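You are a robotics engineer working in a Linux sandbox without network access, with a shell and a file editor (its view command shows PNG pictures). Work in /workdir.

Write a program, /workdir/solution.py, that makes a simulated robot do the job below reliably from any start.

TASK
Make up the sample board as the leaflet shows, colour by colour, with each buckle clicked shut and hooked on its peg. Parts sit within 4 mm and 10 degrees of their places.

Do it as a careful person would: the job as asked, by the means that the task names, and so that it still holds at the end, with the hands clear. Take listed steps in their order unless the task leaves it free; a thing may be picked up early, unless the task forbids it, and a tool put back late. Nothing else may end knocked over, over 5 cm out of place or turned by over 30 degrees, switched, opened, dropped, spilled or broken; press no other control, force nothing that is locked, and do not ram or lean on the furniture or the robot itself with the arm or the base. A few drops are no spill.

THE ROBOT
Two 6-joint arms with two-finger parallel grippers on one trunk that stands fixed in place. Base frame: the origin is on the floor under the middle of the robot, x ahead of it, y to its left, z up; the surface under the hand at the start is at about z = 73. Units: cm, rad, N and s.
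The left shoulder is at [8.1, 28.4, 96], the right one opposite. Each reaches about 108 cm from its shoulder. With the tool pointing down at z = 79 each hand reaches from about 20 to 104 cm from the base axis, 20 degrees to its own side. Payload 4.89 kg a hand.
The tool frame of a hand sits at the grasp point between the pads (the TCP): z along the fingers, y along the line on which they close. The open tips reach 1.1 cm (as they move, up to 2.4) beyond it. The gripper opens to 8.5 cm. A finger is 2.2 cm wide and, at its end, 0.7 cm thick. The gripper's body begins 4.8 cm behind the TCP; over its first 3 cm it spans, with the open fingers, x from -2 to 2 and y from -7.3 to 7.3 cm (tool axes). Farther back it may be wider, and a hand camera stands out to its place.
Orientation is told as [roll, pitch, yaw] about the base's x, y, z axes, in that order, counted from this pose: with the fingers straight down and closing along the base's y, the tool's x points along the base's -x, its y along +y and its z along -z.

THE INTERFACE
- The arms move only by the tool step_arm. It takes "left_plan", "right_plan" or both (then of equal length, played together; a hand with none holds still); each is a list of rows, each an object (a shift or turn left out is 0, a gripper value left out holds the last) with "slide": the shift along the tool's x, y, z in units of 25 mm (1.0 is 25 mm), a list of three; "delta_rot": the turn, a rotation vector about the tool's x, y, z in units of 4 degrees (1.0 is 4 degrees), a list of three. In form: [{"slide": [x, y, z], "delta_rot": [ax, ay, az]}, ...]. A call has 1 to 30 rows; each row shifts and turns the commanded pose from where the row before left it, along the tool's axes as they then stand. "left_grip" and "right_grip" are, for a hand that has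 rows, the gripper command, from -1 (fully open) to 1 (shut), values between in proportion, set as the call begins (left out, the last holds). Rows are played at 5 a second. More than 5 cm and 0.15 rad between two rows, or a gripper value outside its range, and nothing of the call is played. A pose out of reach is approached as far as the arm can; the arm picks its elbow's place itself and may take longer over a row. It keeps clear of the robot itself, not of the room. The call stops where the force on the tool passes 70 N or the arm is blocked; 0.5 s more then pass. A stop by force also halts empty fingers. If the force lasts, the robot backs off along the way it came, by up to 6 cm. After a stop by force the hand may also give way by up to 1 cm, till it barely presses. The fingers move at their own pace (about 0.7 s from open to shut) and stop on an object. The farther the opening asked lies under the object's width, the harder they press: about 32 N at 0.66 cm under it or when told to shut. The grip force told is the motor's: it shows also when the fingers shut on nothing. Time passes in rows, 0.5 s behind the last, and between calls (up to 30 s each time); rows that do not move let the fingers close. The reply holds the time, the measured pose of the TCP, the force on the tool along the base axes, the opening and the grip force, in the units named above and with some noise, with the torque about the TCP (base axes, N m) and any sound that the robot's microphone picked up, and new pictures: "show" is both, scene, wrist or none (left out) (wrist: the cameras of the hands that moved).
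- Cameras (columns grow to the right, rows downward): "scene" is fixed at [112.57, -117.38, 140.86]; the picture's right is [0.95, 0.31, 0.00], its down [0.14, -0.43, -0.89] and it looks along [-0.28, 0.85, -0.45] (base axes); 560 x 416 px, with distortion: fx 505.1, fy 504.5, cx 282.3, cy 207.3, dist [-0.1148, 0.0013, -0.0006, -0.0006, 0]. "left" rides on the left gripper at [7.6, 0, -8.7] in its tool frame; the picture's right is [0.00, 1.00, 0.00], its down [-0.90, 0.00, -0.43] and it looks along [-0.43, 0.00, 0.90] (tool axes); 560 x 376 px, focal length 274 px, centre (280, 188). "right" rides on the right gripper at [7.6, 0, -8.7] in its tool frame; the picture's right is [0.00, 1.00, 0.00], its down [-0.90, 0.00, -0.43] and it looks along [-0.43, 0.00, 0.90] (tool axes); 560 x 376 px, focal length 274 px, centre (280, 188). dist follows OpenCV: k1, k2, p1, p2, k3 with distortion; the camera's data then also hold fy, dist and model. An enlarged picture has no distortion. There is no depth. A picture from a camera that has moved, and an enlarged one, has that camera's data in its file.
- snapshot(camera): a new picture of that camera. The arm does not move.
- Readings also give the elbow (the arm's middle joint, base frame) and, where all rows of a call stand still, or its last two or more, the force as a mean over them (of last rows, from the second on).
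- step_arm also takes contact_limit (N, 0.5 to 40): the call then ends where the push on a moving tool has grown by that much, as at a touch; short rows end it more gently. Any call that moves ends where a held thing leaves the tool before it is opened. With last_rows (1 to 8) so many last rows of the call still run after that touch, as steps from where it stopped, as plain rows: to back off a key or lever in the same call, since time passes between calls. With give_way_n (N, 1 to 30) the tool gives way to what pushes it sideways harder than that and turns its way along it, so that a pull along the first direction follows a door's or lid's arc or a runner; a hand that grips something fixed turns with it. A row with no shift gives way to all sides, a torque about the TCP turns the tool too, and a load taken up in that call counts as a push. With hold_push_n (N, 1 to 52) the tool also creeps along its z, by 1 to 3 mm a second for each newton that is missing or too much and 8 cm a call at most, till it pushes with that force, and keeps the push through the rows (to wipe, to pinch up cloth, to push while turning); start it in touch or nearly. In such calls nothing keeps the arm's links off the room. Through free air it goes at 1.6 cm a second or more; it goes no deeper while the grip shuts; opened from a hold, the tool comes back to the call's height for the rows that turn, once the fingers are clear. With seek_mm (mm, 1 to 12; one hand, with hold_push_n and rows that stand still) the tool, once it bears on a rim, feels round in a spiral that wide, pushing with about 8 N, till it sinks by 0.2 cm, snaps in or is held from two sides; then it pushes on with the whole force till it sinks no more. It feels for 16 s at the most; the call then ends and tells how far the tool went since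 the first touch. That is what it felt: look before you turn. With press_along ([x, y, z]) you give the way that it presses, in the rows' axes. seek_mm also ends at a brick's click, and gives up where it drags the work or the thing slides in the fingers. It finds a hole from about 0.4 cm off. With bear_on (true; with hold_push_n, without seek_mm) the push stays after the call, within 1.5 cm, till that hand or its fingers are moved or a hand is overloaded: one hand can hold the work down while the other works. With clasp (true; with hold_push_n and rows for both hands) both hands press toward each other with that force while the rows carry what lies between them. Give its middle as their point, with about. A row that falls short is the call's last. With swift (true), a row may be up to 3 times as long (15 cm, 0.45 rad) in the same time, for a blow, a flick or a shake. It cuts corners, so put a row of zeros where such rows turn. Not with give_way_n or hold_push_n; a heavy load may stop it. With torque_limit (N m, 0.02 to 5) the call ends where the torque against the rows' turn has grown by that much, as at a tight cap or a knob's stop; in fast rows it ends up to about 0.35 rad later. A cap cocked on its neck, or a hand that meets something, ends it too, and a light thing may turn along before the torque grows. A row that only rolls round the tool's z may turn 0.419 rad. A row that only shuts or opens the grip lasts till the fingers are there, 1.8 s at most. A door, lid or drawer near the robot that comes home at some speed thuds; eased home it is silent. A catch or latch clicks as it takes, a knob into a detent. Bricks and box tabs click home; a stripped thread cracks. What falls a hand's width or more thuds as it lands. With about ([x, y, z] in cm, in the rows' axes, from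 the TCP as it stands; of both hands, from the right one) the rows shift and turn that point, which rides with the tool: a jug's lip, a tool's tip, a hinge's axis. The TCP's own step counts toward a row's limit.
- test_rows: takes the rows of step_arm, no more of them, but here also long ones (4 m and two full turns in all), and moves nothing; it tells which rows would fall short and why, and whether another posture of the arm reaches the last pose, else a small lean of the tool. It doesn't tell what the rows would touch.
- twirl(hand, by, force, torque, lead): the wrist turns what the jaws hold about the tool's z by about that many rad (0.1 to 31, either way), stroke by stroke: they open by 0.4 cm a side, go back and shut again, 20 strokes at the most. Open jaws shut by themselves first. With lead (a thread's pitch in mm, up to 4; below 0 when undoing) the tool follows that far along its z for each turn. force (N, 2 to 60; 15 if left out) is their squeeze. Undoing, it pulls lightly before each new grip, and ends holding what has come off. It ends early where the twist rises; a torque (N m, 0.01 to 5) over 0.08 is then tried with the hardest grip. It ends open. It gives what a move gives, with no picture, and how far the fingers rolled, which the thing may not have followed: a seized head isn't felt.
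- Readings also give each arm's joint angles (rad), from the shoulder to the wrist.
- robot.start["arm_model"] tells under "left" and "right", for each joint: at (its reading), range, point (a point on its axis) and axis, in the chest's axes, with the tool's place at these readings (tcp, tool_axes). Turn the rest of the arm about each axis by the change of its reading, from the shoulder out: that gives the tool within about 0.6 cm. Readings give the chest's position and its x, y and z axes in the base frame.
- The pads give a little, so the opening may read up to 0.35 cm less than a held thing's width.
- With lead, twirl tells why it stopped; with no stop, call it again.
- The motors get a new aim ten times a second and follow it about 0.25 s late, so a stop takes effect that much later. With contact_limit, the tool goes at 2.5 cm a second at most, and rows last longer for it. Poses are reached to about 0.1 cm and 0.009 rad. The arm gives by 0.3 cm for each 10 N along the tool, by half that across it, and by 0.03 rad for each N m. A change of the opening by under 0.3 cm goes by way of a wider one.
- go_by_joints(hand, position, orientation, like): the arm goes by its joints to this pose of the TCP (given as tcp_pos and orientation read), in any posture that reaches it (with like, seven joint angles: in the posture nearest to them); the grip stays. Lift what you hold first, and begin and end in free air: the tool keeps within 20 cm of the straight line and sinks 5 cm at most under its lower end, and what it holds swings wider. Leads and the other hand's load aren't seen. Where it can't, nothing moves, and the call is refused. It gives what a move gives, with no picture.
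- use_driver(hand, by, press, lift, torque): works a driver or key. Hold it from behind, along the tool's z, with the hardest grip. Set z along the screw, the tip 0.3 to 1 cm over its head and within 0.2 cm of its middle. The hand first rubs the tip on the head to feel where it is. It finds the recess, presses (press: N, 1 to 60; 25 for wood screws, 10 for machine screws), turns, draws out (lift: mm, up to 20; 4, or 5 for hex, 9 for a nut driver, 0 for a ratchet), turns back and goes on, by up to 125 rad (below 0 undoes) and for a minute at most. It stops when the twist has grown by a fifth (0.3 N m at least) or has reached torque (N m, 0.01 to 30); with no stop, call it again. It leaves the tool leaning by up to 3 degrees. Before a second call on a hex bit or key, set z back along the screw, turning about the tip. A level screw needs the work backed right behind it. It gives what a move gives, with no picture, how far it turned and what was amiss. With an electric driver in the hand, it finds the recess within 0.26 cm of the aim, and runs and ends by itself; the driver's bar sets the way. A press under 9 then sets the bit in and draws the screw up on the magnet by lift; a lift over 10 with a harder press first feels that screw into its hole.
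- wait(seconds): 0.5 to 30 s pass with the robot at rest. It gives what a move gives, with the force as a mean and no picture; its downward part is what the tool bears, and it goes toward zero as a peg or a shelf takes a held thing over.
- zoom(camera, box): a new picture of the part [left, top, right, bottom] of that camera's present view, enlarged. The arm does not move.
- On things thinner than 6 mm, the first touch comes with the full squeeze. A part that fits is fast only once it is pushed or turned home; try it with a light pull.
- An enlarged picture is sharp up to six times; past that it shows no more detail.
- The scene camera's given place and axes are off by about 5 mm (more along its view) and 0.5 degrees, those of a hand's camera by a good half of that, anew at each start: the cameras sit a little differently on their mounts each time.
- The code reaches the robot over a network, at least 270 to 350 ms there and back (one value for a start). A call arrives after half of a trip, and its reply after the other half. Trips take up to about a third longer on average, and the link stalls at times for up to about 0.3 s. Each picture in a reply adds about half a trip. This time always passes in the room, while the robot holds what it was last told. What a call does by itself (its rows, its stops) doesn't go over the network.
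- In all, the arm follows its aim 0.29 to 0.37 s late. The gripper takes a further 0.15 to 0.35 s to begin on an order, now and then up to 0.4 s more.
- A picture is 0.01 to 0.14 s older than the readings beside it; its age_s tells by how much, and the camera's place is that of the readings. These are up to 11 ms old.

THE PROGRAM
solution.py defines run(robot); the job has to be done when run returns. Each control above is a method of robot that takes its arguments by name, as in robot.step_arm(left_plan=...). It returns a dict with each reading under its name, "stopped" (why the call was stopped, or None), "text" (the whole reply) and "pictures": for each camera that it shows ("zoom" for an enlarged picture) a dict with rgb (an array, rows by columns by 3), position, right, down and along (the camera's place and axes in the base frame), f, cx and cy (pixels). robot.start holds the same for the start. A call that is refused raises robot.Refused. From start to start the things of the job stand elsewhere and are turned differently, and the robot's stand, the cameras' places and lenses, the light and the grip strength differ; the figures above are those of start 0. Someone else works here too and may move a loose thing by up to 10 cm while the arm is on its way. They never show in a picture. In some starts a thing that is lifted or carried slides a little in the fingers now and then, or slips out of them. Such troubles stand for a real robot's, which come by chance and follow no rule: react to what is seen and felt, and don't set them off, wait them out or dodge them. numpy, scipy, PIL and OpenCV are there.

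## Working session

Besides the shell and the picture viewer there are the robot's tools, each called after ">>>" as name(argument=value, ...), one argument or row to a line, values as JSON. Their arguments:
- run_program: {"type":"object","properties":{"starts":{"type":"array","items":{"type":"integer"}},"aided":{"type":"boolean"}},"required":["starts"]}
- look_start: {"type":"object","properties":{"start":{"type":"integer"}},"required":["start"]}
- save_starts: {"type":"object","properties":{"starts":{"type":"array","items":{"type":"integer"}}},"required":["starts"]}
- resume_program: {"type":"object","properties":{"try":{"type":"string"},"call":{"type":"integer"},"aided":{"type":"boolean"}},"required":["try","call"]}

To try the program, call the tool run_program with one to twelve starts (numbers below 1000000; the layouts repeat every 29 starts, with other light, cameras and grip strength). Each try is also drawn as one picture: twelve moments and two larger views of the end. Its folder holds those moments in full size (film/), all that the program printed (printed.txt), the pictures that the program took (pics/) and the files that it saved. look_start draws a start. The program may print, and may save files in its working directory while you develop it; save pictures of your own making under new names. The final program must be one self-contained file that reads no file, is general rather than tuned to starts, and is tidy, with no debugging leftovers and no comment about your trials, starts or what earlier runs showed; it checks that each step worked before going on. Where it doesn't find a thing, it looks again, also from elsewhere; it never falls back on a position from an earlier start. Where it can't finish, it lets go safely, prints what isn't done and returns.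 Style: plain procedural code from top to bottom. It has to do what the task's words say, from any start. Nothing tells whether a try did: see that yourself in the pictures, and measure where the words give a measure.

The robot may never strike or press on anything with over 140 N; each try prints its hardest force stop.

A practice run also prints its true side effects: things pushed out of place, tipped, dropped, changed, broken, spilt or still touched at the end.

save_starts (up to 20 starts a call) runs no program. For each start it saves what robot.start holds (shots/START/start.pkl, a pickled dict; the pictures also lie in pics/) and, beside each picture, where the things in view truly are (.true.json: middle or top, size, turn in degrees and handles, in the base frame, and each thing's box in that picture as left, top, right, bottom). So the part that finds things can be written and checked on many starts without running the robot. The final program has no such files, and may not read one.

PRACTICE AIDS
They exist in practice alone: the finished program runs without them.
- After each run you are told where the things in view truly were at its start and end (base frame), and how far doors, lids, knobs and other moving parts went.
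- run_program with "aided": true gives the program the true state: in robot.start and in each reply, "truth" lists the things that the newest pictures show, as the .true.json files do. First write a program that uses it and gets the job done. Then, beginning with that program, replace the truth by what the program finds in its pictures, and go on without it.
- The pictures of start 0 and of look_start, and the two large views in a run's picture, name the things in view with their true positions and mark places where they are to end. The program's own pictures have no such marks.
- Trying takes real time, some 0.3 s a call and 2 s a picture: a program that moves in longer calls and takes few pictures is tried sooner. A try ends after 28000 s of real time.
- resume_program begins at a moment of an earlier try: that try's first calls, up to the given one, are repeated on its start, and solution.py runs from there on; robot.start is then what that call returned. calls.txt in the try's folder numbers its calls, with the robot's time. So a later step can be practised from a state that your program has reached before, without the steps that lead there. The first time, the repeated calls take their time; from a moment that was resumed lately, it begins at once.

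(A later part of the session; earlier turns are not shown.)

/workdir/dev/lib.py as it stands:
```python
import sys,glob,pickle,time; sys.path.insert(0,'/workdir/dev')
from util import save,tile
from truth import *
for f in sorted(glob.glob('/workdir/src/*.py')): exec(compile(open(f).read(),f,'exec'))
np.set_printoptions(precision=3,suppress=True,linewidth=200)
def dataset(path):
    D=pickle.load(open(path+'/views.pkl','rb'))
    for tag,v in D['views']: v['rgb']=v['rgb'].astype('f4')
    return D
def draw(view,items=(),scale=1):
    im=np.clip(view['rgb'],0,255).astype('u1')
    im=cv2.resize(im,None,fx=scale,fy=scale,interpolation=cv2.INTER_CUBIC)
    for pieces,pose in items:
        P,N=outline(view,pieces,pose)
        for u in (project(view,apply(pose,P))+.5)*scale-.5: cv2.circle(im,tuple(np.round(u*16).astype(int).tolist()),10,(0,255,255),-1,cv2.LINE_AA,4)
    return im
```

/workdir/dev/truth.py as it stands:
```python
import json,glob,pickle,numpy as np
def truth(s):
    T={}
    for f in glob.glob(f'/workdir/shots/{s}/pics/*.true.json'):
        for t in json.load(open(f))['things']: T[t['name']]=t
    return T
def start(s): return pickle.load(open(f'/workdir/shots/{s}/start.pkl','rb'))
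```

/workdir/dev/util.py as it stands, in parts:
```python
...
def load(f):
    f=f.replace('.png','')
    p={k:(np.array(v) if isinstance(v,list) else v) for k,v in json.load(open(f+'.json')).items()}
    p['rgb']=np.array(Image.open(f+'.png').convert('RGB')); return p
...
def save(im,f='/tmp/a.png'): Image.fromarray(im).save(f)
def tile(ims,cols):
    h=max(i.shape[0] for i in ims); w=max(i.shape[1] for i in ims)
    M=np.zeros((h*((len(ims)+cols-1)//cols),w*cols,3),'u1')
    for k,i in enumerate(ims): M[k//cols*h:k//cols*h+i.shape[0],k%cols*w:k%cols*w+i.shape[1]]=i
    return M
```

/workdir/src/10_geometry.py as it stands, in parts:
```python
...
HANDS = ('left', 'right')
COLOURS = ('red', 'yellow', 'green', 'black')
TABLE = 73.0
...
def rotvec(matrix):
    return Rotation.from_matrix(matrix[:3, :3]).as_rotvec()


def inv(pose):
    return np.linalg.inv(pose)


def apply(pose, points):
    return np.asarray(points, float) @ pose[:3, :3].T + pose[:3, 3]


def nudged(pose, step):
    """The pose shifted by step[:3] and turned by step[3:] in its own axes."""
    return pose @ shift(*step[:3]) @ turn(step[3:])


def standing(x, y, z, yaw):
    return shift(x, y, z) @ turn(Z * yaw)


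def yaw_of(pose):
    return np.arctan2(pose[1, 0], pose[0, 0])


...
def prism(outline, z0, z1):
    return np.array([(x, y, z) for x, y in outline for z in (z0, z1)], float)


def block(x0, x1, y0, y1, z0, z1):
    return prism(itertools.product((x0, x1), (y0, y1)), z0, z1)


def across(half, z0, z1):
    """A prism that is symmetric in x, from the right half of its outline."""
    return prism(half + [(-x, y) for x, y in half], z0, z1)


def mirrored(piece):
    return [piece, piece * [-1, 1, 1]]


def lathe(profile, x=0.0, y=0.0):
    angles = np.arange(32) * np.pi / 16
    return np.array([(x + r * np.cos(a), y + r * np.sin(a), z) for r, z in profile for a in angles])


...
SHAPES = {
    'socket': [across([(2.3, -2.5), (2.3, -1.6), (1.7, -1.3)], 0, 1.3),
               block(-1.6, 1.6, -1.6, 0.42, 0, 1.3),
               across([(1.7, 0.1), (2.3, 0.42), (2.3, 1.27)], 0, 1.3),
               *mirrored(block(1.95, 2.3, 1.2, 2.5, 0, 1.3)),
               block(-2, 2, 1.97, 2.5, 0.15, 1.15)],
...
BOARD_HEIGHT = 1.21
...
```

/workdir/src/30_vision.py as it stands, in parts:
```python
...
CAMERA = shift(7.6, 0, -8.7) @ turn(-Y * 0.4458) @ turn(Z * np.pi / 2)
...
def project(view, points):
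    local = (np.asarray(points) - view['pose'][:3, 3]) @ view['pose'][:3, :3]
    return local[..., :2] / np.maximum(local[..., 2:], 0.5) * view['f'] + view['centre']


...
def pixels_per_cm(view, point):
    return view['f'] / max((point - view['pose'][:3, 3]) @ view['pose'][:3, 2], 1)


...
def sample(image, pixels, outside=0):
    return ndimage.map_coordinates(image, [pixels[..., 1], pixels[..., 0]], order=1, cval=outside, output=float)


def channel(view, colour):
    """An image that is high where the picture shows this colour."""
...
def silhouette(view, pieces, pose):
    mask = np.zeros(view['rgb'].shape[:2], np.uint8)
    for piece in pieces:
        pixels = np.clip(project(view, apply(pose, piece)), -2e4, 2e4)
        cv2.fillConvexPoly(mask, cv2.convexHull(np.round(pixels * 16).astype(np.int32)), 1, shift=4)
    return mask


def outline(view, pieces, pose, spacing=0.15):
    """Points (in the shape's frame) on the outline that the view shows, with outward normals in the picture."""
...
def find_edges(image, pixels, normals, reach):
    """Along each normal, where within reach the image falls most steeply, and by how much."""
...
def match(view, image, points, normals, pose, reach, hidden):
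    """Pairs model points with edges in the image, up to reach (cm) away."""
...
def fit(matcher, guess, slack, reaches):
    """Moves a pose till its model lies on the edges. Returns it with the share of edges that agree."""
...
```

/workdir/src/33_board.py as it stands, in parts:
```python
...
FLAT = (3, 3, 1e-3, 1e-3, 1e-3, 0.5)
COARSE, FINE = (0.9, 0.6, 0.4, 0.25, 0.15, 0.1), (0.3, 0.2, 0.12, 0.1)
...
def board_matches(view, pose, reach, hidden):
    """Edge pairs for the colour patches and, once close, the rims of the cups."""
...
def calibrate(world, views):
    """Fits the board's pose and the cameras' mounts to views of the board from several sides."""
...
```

View /tmp/b.png

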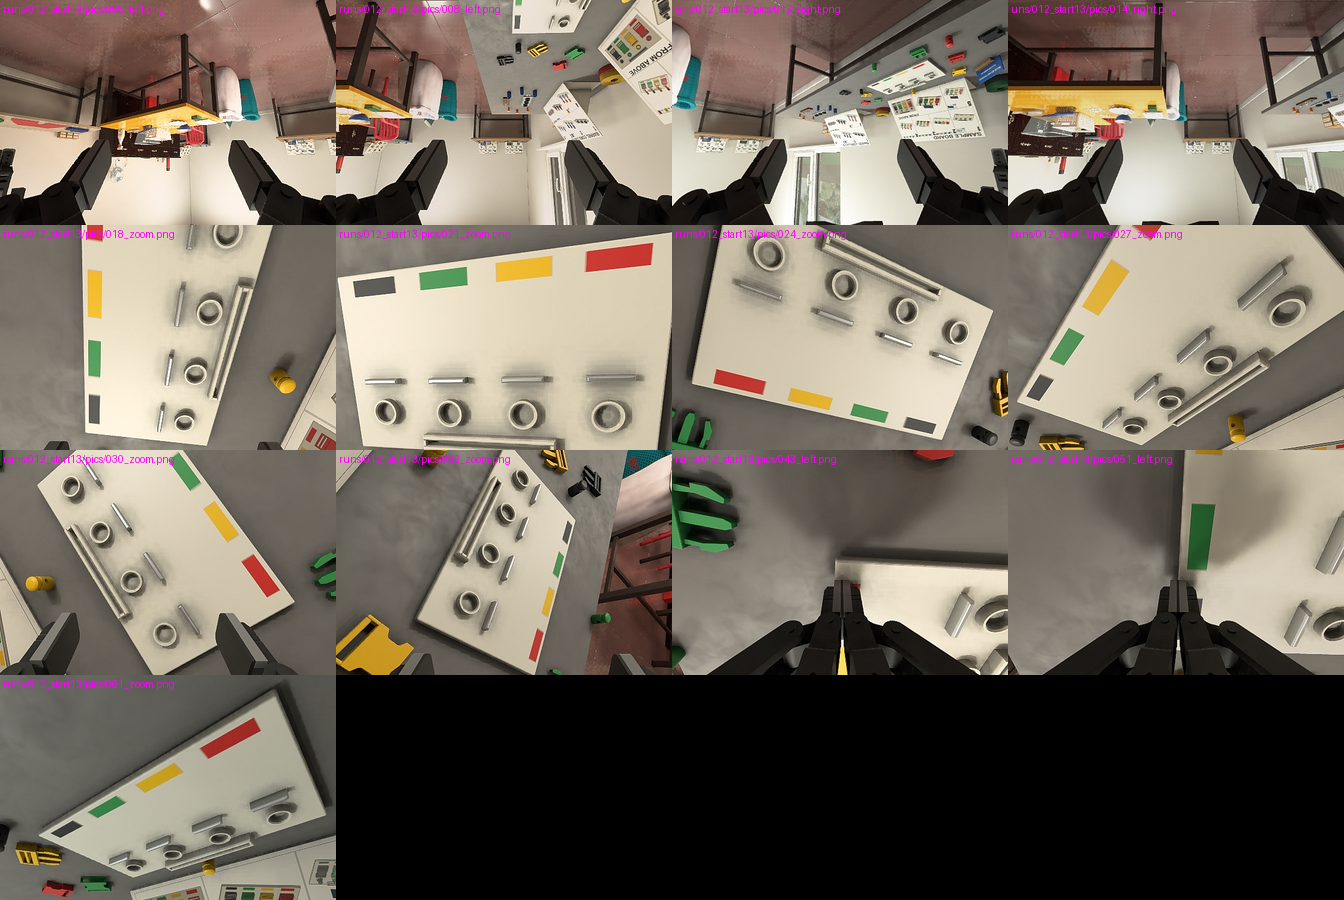

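```bash
cd /workdir; cat > /tmp/t1.py <<'E'
import sys; sys.path.insert(0,'/workdir/dev')
from lib import *
import lib
for s in (0,16,19):
 D=dataset(f'/workdir/runs/012_start{s}')
 b=D['truth']['sample board']
 for mode in ('cam','tcp'):
  for h in HANDS:
   for FL in ((3,3,.3,.01,.01,.5),(3,3,1e-3,1e-3,1e-3,.5)):
    lib.FLAT=FL
    w={'parts':{},'mounts':{h:np.zeros(6) for h in HANDS},'board':standing(*b['centre'][:2],TABLE+BOARD_HEIGHT,np.radians(b['yaw']))}
    B0=w['board'].copy()
    V=[dict(v) for t,v in D['views'] if t=='cal' and v['hand']==h]
    if mode=='tcp':
        for v in V: v['told']=v['tcp']@CAMERA
    e=calibrate(w,V); e2=calibrate(w,V)
    ds=[]
    for v in V:
        pose,sc=fit(lambda pose,reach:board_matches(v,pose,reach,v['hidden'])[:1],w['board'],(3,3,1e-3,1e-3,1e-3,.5),(.4,.3,.2,.15,.1,.1))
        ds.append(np.linalg.norm((inv(w['board'])@pose)[:2,3]))
    print(s,mode,h[0],'%.3f'%(e2),(w['board']-B0)[:3,3],rotvec(w['board']@inv(B0)).round(4),w['mounts'][h],np.round(ds,2))
E
python3 /tmp/t1.py
```

```text
0 cam l 0.008 [0.023 0.021 0.104] [ 0.001 -0.001 -0.005] [-0.044 -0.084 -0.565  0.006 -0.001  0.003] [0.02 0.01 0.02 0.01 0.01 0.01]
0 cam l 0.012 [ 0.063 -0.007  0.   ] [ 0.001  0.001 -0.008] [-0.035 -0.144 -0.463  0.006 -0.003  0.005] [0.01 0.01 0.05 0.04 0.01 0.03]
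0 cam r 0.011 [-0.009 -0.093  0.02 ] [-0.002  0.    -0.005] [-0.254  0.255 -0.349 -0.001  0.002  0.001] [0.01 0.01 0.01 0.02 0.02 0.02]
0 cam r 0.011 [-0.    -0.092  0.   ] [-0.001  0.001 -0.006] [-0.235  0.215 -0.339 -0.002  0.001  0.002] [0.01 0.01 0.01 0.03 0.01 0.01]
0 tcp l 0.011 [-0.053 -0.064  0.027] [-0.     0.001 -0.003] [-0.071 -0.067 -0.572  0.009  0.001  0.001] [0.03 0.01 0.02 0.01 0.02 0.  ]
0 tcp l 0.011 [-0.043 -0.07   0.   ] [ 0.     0.001 -0.005] [-0.078 -0.091 -0.548  0.009  0.     0.003] [0.03 0.01 0.01 0.02 0.02 0.01]
0 tcp r 0.011 [-0.063 -0.068  0.035] [ 0.001  0.    -0.007] [-0.224  0.213 -0.381 -0.     0.     0.004] [0.02 0.01 0.04 0.01 0.01 0.01]
0 tcp r 0.013 [-0.05  -0.063  0.   ] [-0.     0.001 -0.007] [-0.209  0.176 -0.356 -0.001 -0.     0.003] [0.02 0.01 0.05 0.01 0.01 0.02]
16 cam l 0.009 [0.138 0.132 0.102] [-0.001  0.003  0.005] [-0.087  0.107 -0.052 -0.001  0.004 -0.001] [0.01 0.01 0.01 0.01 0.02 0.01]
16 cam l 0.015 [0.169 0.104 0.   ] [0.001 0.001 0.006] [-0.095  0.058  0.026 -0.002  0.004 -0.003] [0.04 0.01 0.04 0.03 0.02 0.03]
16 cam r 0.023 [0.048 0.044 0.051] [-0.002  0.002  0.005] [ 0.018 -0.212 -0.641 -0.004 -0.002  0.004] [0.02 0.01 0.03 0.06 0.   0.01]
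16 cam r 0.025 [0.069 0.051 0.   ] [-0.     0.001  0.005] [ 0.023 -0.24  -0.604 -0.004 -0.002  0.004] [0.03 0.   0.03 0.08 0.   0.02]
16 tcp l 0.012 [0.027 0.071 0.011] [-0.001  0.001  0.004] [-0.03   0.024 -0.074 -0.002  0.002  0.   ] [0.04 0.02 0.   0.02 0.01 0.03]
16 tcp l 0.012 [0.03  0.067 0.   ] [-0.     0.     0.003] [-0.033  0.013 -0.068 -0.002  0.001  0.001] [0.05 0.03 0.   0.02 0.01 0.03]
16 tcp r 0.023 [0.058 0.061 0.   ] [-0.002  0.001  0.006] [ 0.007 -0.26  -0.591 -0.003 -0.001  0.003] [0.01 0.01 0.02 0.05 0.04 0.03]
16 tcp r 0.023 [ 0.055  0.061 -0.   ] [-0.     0.     0.005] [-0.004 -0.255 -0.603 -0.003 -0.001  0.004] [0.01 0.01 0.01 0.07 0.04 0.03]
19 cam l 0.012 [-0.012 -0.068  0.09 ] [0.001 0.002 0.006] [ 0.136  0.412 -0.504 -0.001 -0.007  0.005] [0.02 0.01 0.01 0.   0.02 0.01]
19 cam l 0.017 [ 0.022 -0.103  0.   ] [0.001 0.001 0.007] [ 0.149  0.3   -0.431 -0.003 -0.007  0.005] [0.01 0.02 0.05 0.03 0.01 0.03]
19 cam r 0.008 [-0.024  0.023  0.002] [-0.     0.002  0.008] [-0.099  0.033 -0.224  0.004 -0.005 -0.   ] [0.01 0.01 0.02 0.02 0.01 0.02]
19 cam r 0.009 [-0.022  0.023  0.   ] [-0.     0.001  0.008] [-0.101  0.028 -0.226  0.004 -0.005 -0.001] [0.01 0.01 0.01 0.01 0.01 0.01]
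19 tcp l 0.015 [ 0.039 -0.001  0.01 ] [-0.003 -0.     0.008] [ 0.04   0.316 -0.46  -0.    -0.003  0.004] [0.02 0.01 0.   0.01 0.03 0.01]
19 tcp l 0.016 [ 0.042 -0.006  0.   ] [-0.001 -0.     0.007] [ 0.047  0.31  -0.449 -0.001 -0.003  0.006] [0.01 0.01 0.   0.01 0.03 0.02]
19 tcp r 0.010 [ 0.018 -0.005  0.048] [-0.001  0.     0.007] [-0.101  0.035 -0.25   0.006 -0.005 -0.001] [0.02 0.02 0.01 0.02 0.01 0.  ]
19 tcp r 0.012 [ 0.037 -0.001  0.   ] [-0.001  0.001  0.006] [-0.071 -0.004 -0.206  0.005 -0.006  0.001] [0.03 0.02 0.   0.02 0.01 0.02]
```

```bash
cd /workdir; cat > dev/prep.py <<'E'
import sys; sys.path.insert(0,'/workdir/dev')
from lib import *
import lib
for s in (3,10,12,17,19):
  D=dataset(f'/workdir/runs/010_start{s}')
  b=D['truth']['sample board']; B0=standing(*b['centre'][:2],TABLE+BOARD_HEIGHT,np.radians(b['yaw'])); B=None
  for h in HANDS:
    lib.FLAT=(3,3,.3,.01,.01,.5)
    w={'parts':{},'mounts':{h:np.zeros(6) for h in HANDS},'board':B0}
    V=[v for t,v in D['views'] if t=='cal' and v['hand']==h]
    calibrate(w,V); calibrate(w,V)
    if B is None: B=standing(*w['board'][:2,3],TABLE+BOARD_HEIGHT,yaw_of(w['board']))
    for t,v in D['views']:
        if v['hand']==h: v['pose']=B@inv(w['board'])@nudged(v['told'],w['mounts'][h]); v.pop('white',None)
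  D['B']=B
  pickle.dump(D,open(f'/tmp/D{s}.pkl','wb'))
E
python3 dev/prep.py
cat >> dev/lib.py <<'E'
NAMES={(c,k):c+' '+n for c in COLOURS for k,n in (('socket','buckle socket'),('clip','buckle clip'),('toggle','cord toggle'))}
NAMES['blue','sign']='blue sign'
PARTS={v:k for k,v in NAMES.items()}
def true_pose(T,part):
    t=T[NAMES[part]]; return standing(*t['centre'][:2],73.5 if part[1]=='sign' else 73,np.radians(t['yaw']))
E
cat > /tmp/t1.py <<'E'
import sys; sys.path.insert(0,'/workdir/dev')
from lib import *
ims=[]
for s in (10,12):
  D=pickle.load(open(f'/tmp/D{s}.pkl','rb'))
  for t,v in D['views']:
    if t in('green buckle socket','yellow buckle clip','red cord toggle'):
        part=PARTS[t]; P=true_pose(D['truth'],part); S=SHAPES[part[1]]
        pose,sc=fit(lambda pose,reach:[match(v,channel(v,part[0]),*outline(v,S,pose),pose,reach,v['hidden'])],P,FLAT if part[1]!='toggle' else (3,3,1e-3,1e-3,1e-3,1e-3),COARSE[2:])
        print(s,t,(pose-P)[:2,3],'%.2f'%sc)
        tops=[p[p[:,2]==p[:,2].max()] for p in S]
        ims.append(draw(v,[(S,pose),(tops,pose)]))
save(tile(ims,3))
E
python3 /tmp/t1.py
```

```text
10 red cord toggle [0.058 0.166] 0.85
10 red cord toggle [0.036 0.155] 0.93
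10 green buckle socket [0.022 0.151] 0.78
10 green buckle socket [-0.038  0.147] 0.85
10 yellow buckle clip [-0.029  0.096] 0.73
10 yellow buckle clip [-0.002  0.053] 0.60
12 red cord toggle [0.053 0.083] 0.88
12 red cord toggle [0.071 0.079] 0.81
12 green buckle socket [-0.005 -0.094] 0.88
12 green buckle socket [ 0.018 -0.11 ] 0.90
12 yellow buckle clip [-0.035 -0.081] 0.85
12 yellow buckle clip [ 0.025 -0.05 ] 0.73
```

View /tmp/a.png

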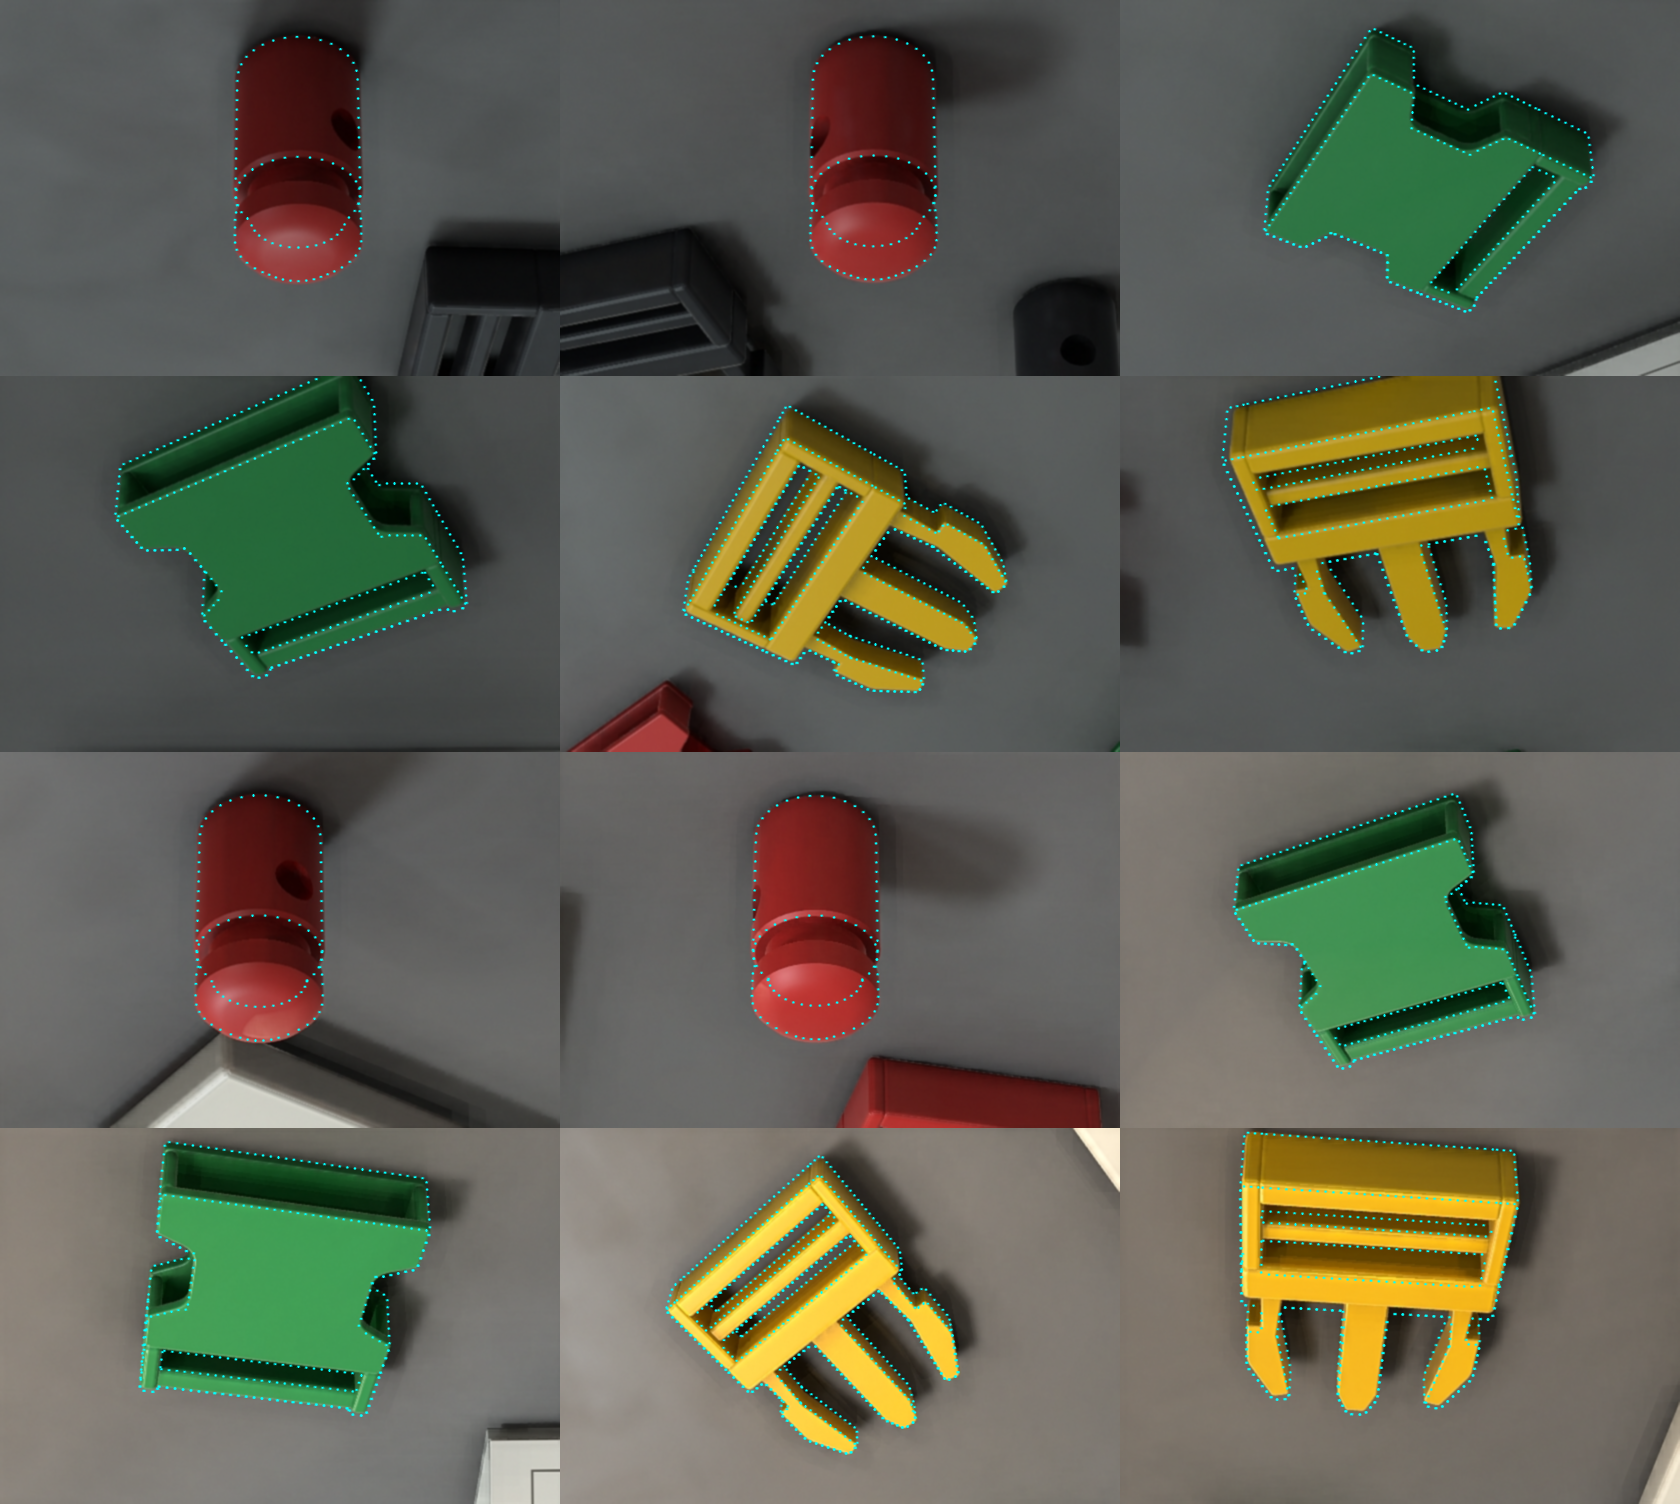

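```bash
cd /workdir; cat > dev/shapefit.py <<'E'
import sys; sys.path.insert(0,'/workdir/dev')
from lib import *
from scipy.optimize import least_squares
def bev(piece,b):
    "bevel top and bottom edges"
    z0,z1=piece[:,2].min(),piece[:,2].max(); c=(piece.min(0)+piece.max(0))/2; h=np.ptp(piece,axis=0)/2
    side=piece.copy(); side[:,2]=np.clip(side[:,2],z0+b,z1-b)
    cap=c+(piece-c)*[1-b/h[0],1-b/h[1],1]
    return np.vstack([side,cap])
def mk(kind,p):
    if kind=='socket':
        S=[across([(p['w'],-p['l']),(p['w'],p['a']),(p['n'],p['b'])],0,1.3),block(-p['n'],p['n'],-1.7,.5,0,1.3),
           across([(p['n'],p['c']),(p['w'],p['d']),(p['w'],p['e'])],0,1.3),*mirrored(block(p['r'],p['w'],1.0,p['l2'],0,1.3)),block(-2.1,2.1,p['f'],p['l3'],p['z'],1.3-p['z'])]
    if kind=='clip':
        S=[block(-p['w'],p['w'],p['a'],p['b'],0,1.3),*mirrored(block(p['r'],p['w'],-p['l'],-.8,0,1.3)),
           block(-2.1,2.1,p['c'],p['d'],p['z1'],1.3-p['z1']),block(-2.1,2.1,-p['l3'],p['e'],p['z2'],1.3-p['z2'])]
        S=[bev(s,p['bv']) for s in S]
        z=(p['z'],1.3-p['z'])
        return S+[across([(p['t'],-.4),(p['t'],p['t1']),(p['t2'],p['l2'])],*z),
           *mirrored(prism([(p['x1'],-.4),(p['x2'],-.4),(p['x2'],.9),(p['x3'],.9)],*z)),
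           *mirrored(prism([(p['x3'],p['y1']),(p['x4'],p['y1']),(p['x4'],p['y2']),(p['x5'],p['y3']),(p['x6'],p['y4'])],*z))]
    if kind=='toggle':
        return [lathe([(p['r']-p['bv'],0),(p['r'],p['bv']),(p['r'],p['h1'])]),lathe([(.7,2),(.7,2.7)]),lathe([(p['r2'],p['h2']),(p['r2'],p['h3']),(.6,p['h4']),(.2,3.39)])]
    return [bev(s,p['bv']) for s in S]
PAR={'socket':dict(w=2.3,l=2.5,l2=2.5,l3=2.5,a=-1.6,b=-1.3,n=1.65,c=.1,d=.42,e=1.27,r=1.95,f=1.97,z=.15,bv=.06),
 'clip':dict(w=2.3,l=3,l2=3,l3=3,a=-1.05,b=-.25,r=1.95,c=-1.92,d=-1.6,e=-2.5,z1=.4,z2=.15,z=.25,t=.4,t1=2.5,t2=.17,x1=1.58,x2=1.95,x3=1.66,x4=2.23,x5=1.7,x6=1.38,y1=.72,y2=1.7,y3=2.68,y4=2.62,bv=.06),
 'toggle':dict(r=.92,r2=.92,bv=.08,h1=2.1,h2=2.6,h3=3.0,h4=3.27)}
DS=[pickle.load(open(f'/tmp/D{s}.pkl','rb')) for s in (3,10,12,17,19)]
for name in ('green buckle socket','yellow buckle clip','red cord toggle'):
    part=PARTS[name]; kind=part[1]; p=PAR[kind]; keys=list(p); x0=np.array([p[k] for k in keys]); x=x0.copy()
    V=[(v,true_pose(D['truth'],part),i) for i,D in enumerate(DS) for t,v in D['views'] if t==name]
    dp=np.zeros((5,3))
    for reach in (.3,.2,.12,.1,.1):
        S=mk(kind,dict(zip(keys,x))); obs=[]
        for v,P,i in V:
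            pose=P@standing(dp[i,0],dp[i,1],0,dp[i,2]); mask=silhouette(v,S,pose); I=[];N=[]; off=0
            for piece in S:
                px=project(v,apply(pose,piece)); hull=cv2.convexHull(px.astype('f4'),returnPoints=False)[:,0]
                for a,b in zip(hull,np.roll(hull,-1)):
                    run=px[b]-px[a]; L=np.linalg.norm(run); n=int(np.ceil(L/5-.3))
                    for t in (np.arange(n)+.5)/max(n,1): I.append((off+a,off+b,t)); N.append((run[1]/L,-run[0]/L))
                off+=len(piece)
            I=np.array(I);N=np.array(N); A=np.vstack(S); a,b,t=I[:,0].astype(int),I[:,1].astype(int),I[:,2:]
            px=project(v,apply(pose,A[a]*(1-t)+A[b]*t)); free=(sample(mask,px+N*2.2)+sample(mask,px+N*5)<.2)&(sample(v['hidden'],px,1)<.1)
            sc=pixels_per_cm(v,pose[:3,3]); o,st=find_edges(channel(v,part[0]),px,N,int(reach*sc)); ok=free&(st>.025)
            obs.append((v,P,i,a[ok],b[ok],t[ok],(px+N*o[:,None])[ok],N[ok],sc))
        def res(u):
            A=np.vstack(mk(kind,dict(zip(keys,u[:len(keys)])))); d=u[len(keys):].reshape(5,3); out=[]
            for v,P,i,a,b,t,e,N,sc in obs:
                out.append(((project(v,apply(P@standing(d[i,0],d[i,1],0,d[i,2]),A[a]*(1-t)+A[b]*t))-e)*N).sum(1)/sc)
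            return np.concatenate(out+[(u[:len(keys)]-x0)*.3,d.ravel()*.01])
        sol=least_squares(res,np.r_[x,dp.ravel()],loss='cauchy',f_scale=.03); x=sol.x[:len(keys)]; dp=sol.x[len(keys):].reshape(5,3)
    print(kind,{k:round(float(v),2) for k,v in zip(keys,x)},np.median(abs(sol.fun)))
E
python3 dev/shapefit.py
```

```text
socket {'w': 2.29, 'l': 2.46, 'l2': 2.46, 'l3': 2.57, 'a': -1.61, 'b': -1.23, 'n': 1.6, 'c': 0.0, 'd': 0.47, 'e': 1.35, 'r': 1.99, 'f': 2.01, 'z': 0.21, 'bv': 0.01} 0.011483828977994078
clip {'w': 2.29, 'l': 2.98, 'l2': 3.0, 'l3': 3.0, 'a': -1.09, 'b': -0.32, 'r': 1.95, 'c': -2.05, 'd': -1.55, 'e': -2.51, 'z1': 0.36, 'z2': -0.02, 'z': 0.31, 't': 0.42, 't1': 2.44, 't2': 0.18, 'x1': 1.52, 'x2': 1.98, 'x3': 1.65, 'x4': 2.22, 'x5': 1.68, 'x6': 1.38, 'y1': 0.71, 'y2': 1.7, 'y3': 2.71, 'y4': 2.56, 'bv': 0.06} 0.01116327620070321
toggle {'r': 0.95, 'r2': 0.92, 'bv': 0.0, 'h1': 2.15, 'h2': 2.62, 'h3': 3.04, 'h4': 3.33} 0.005471572306749415
```

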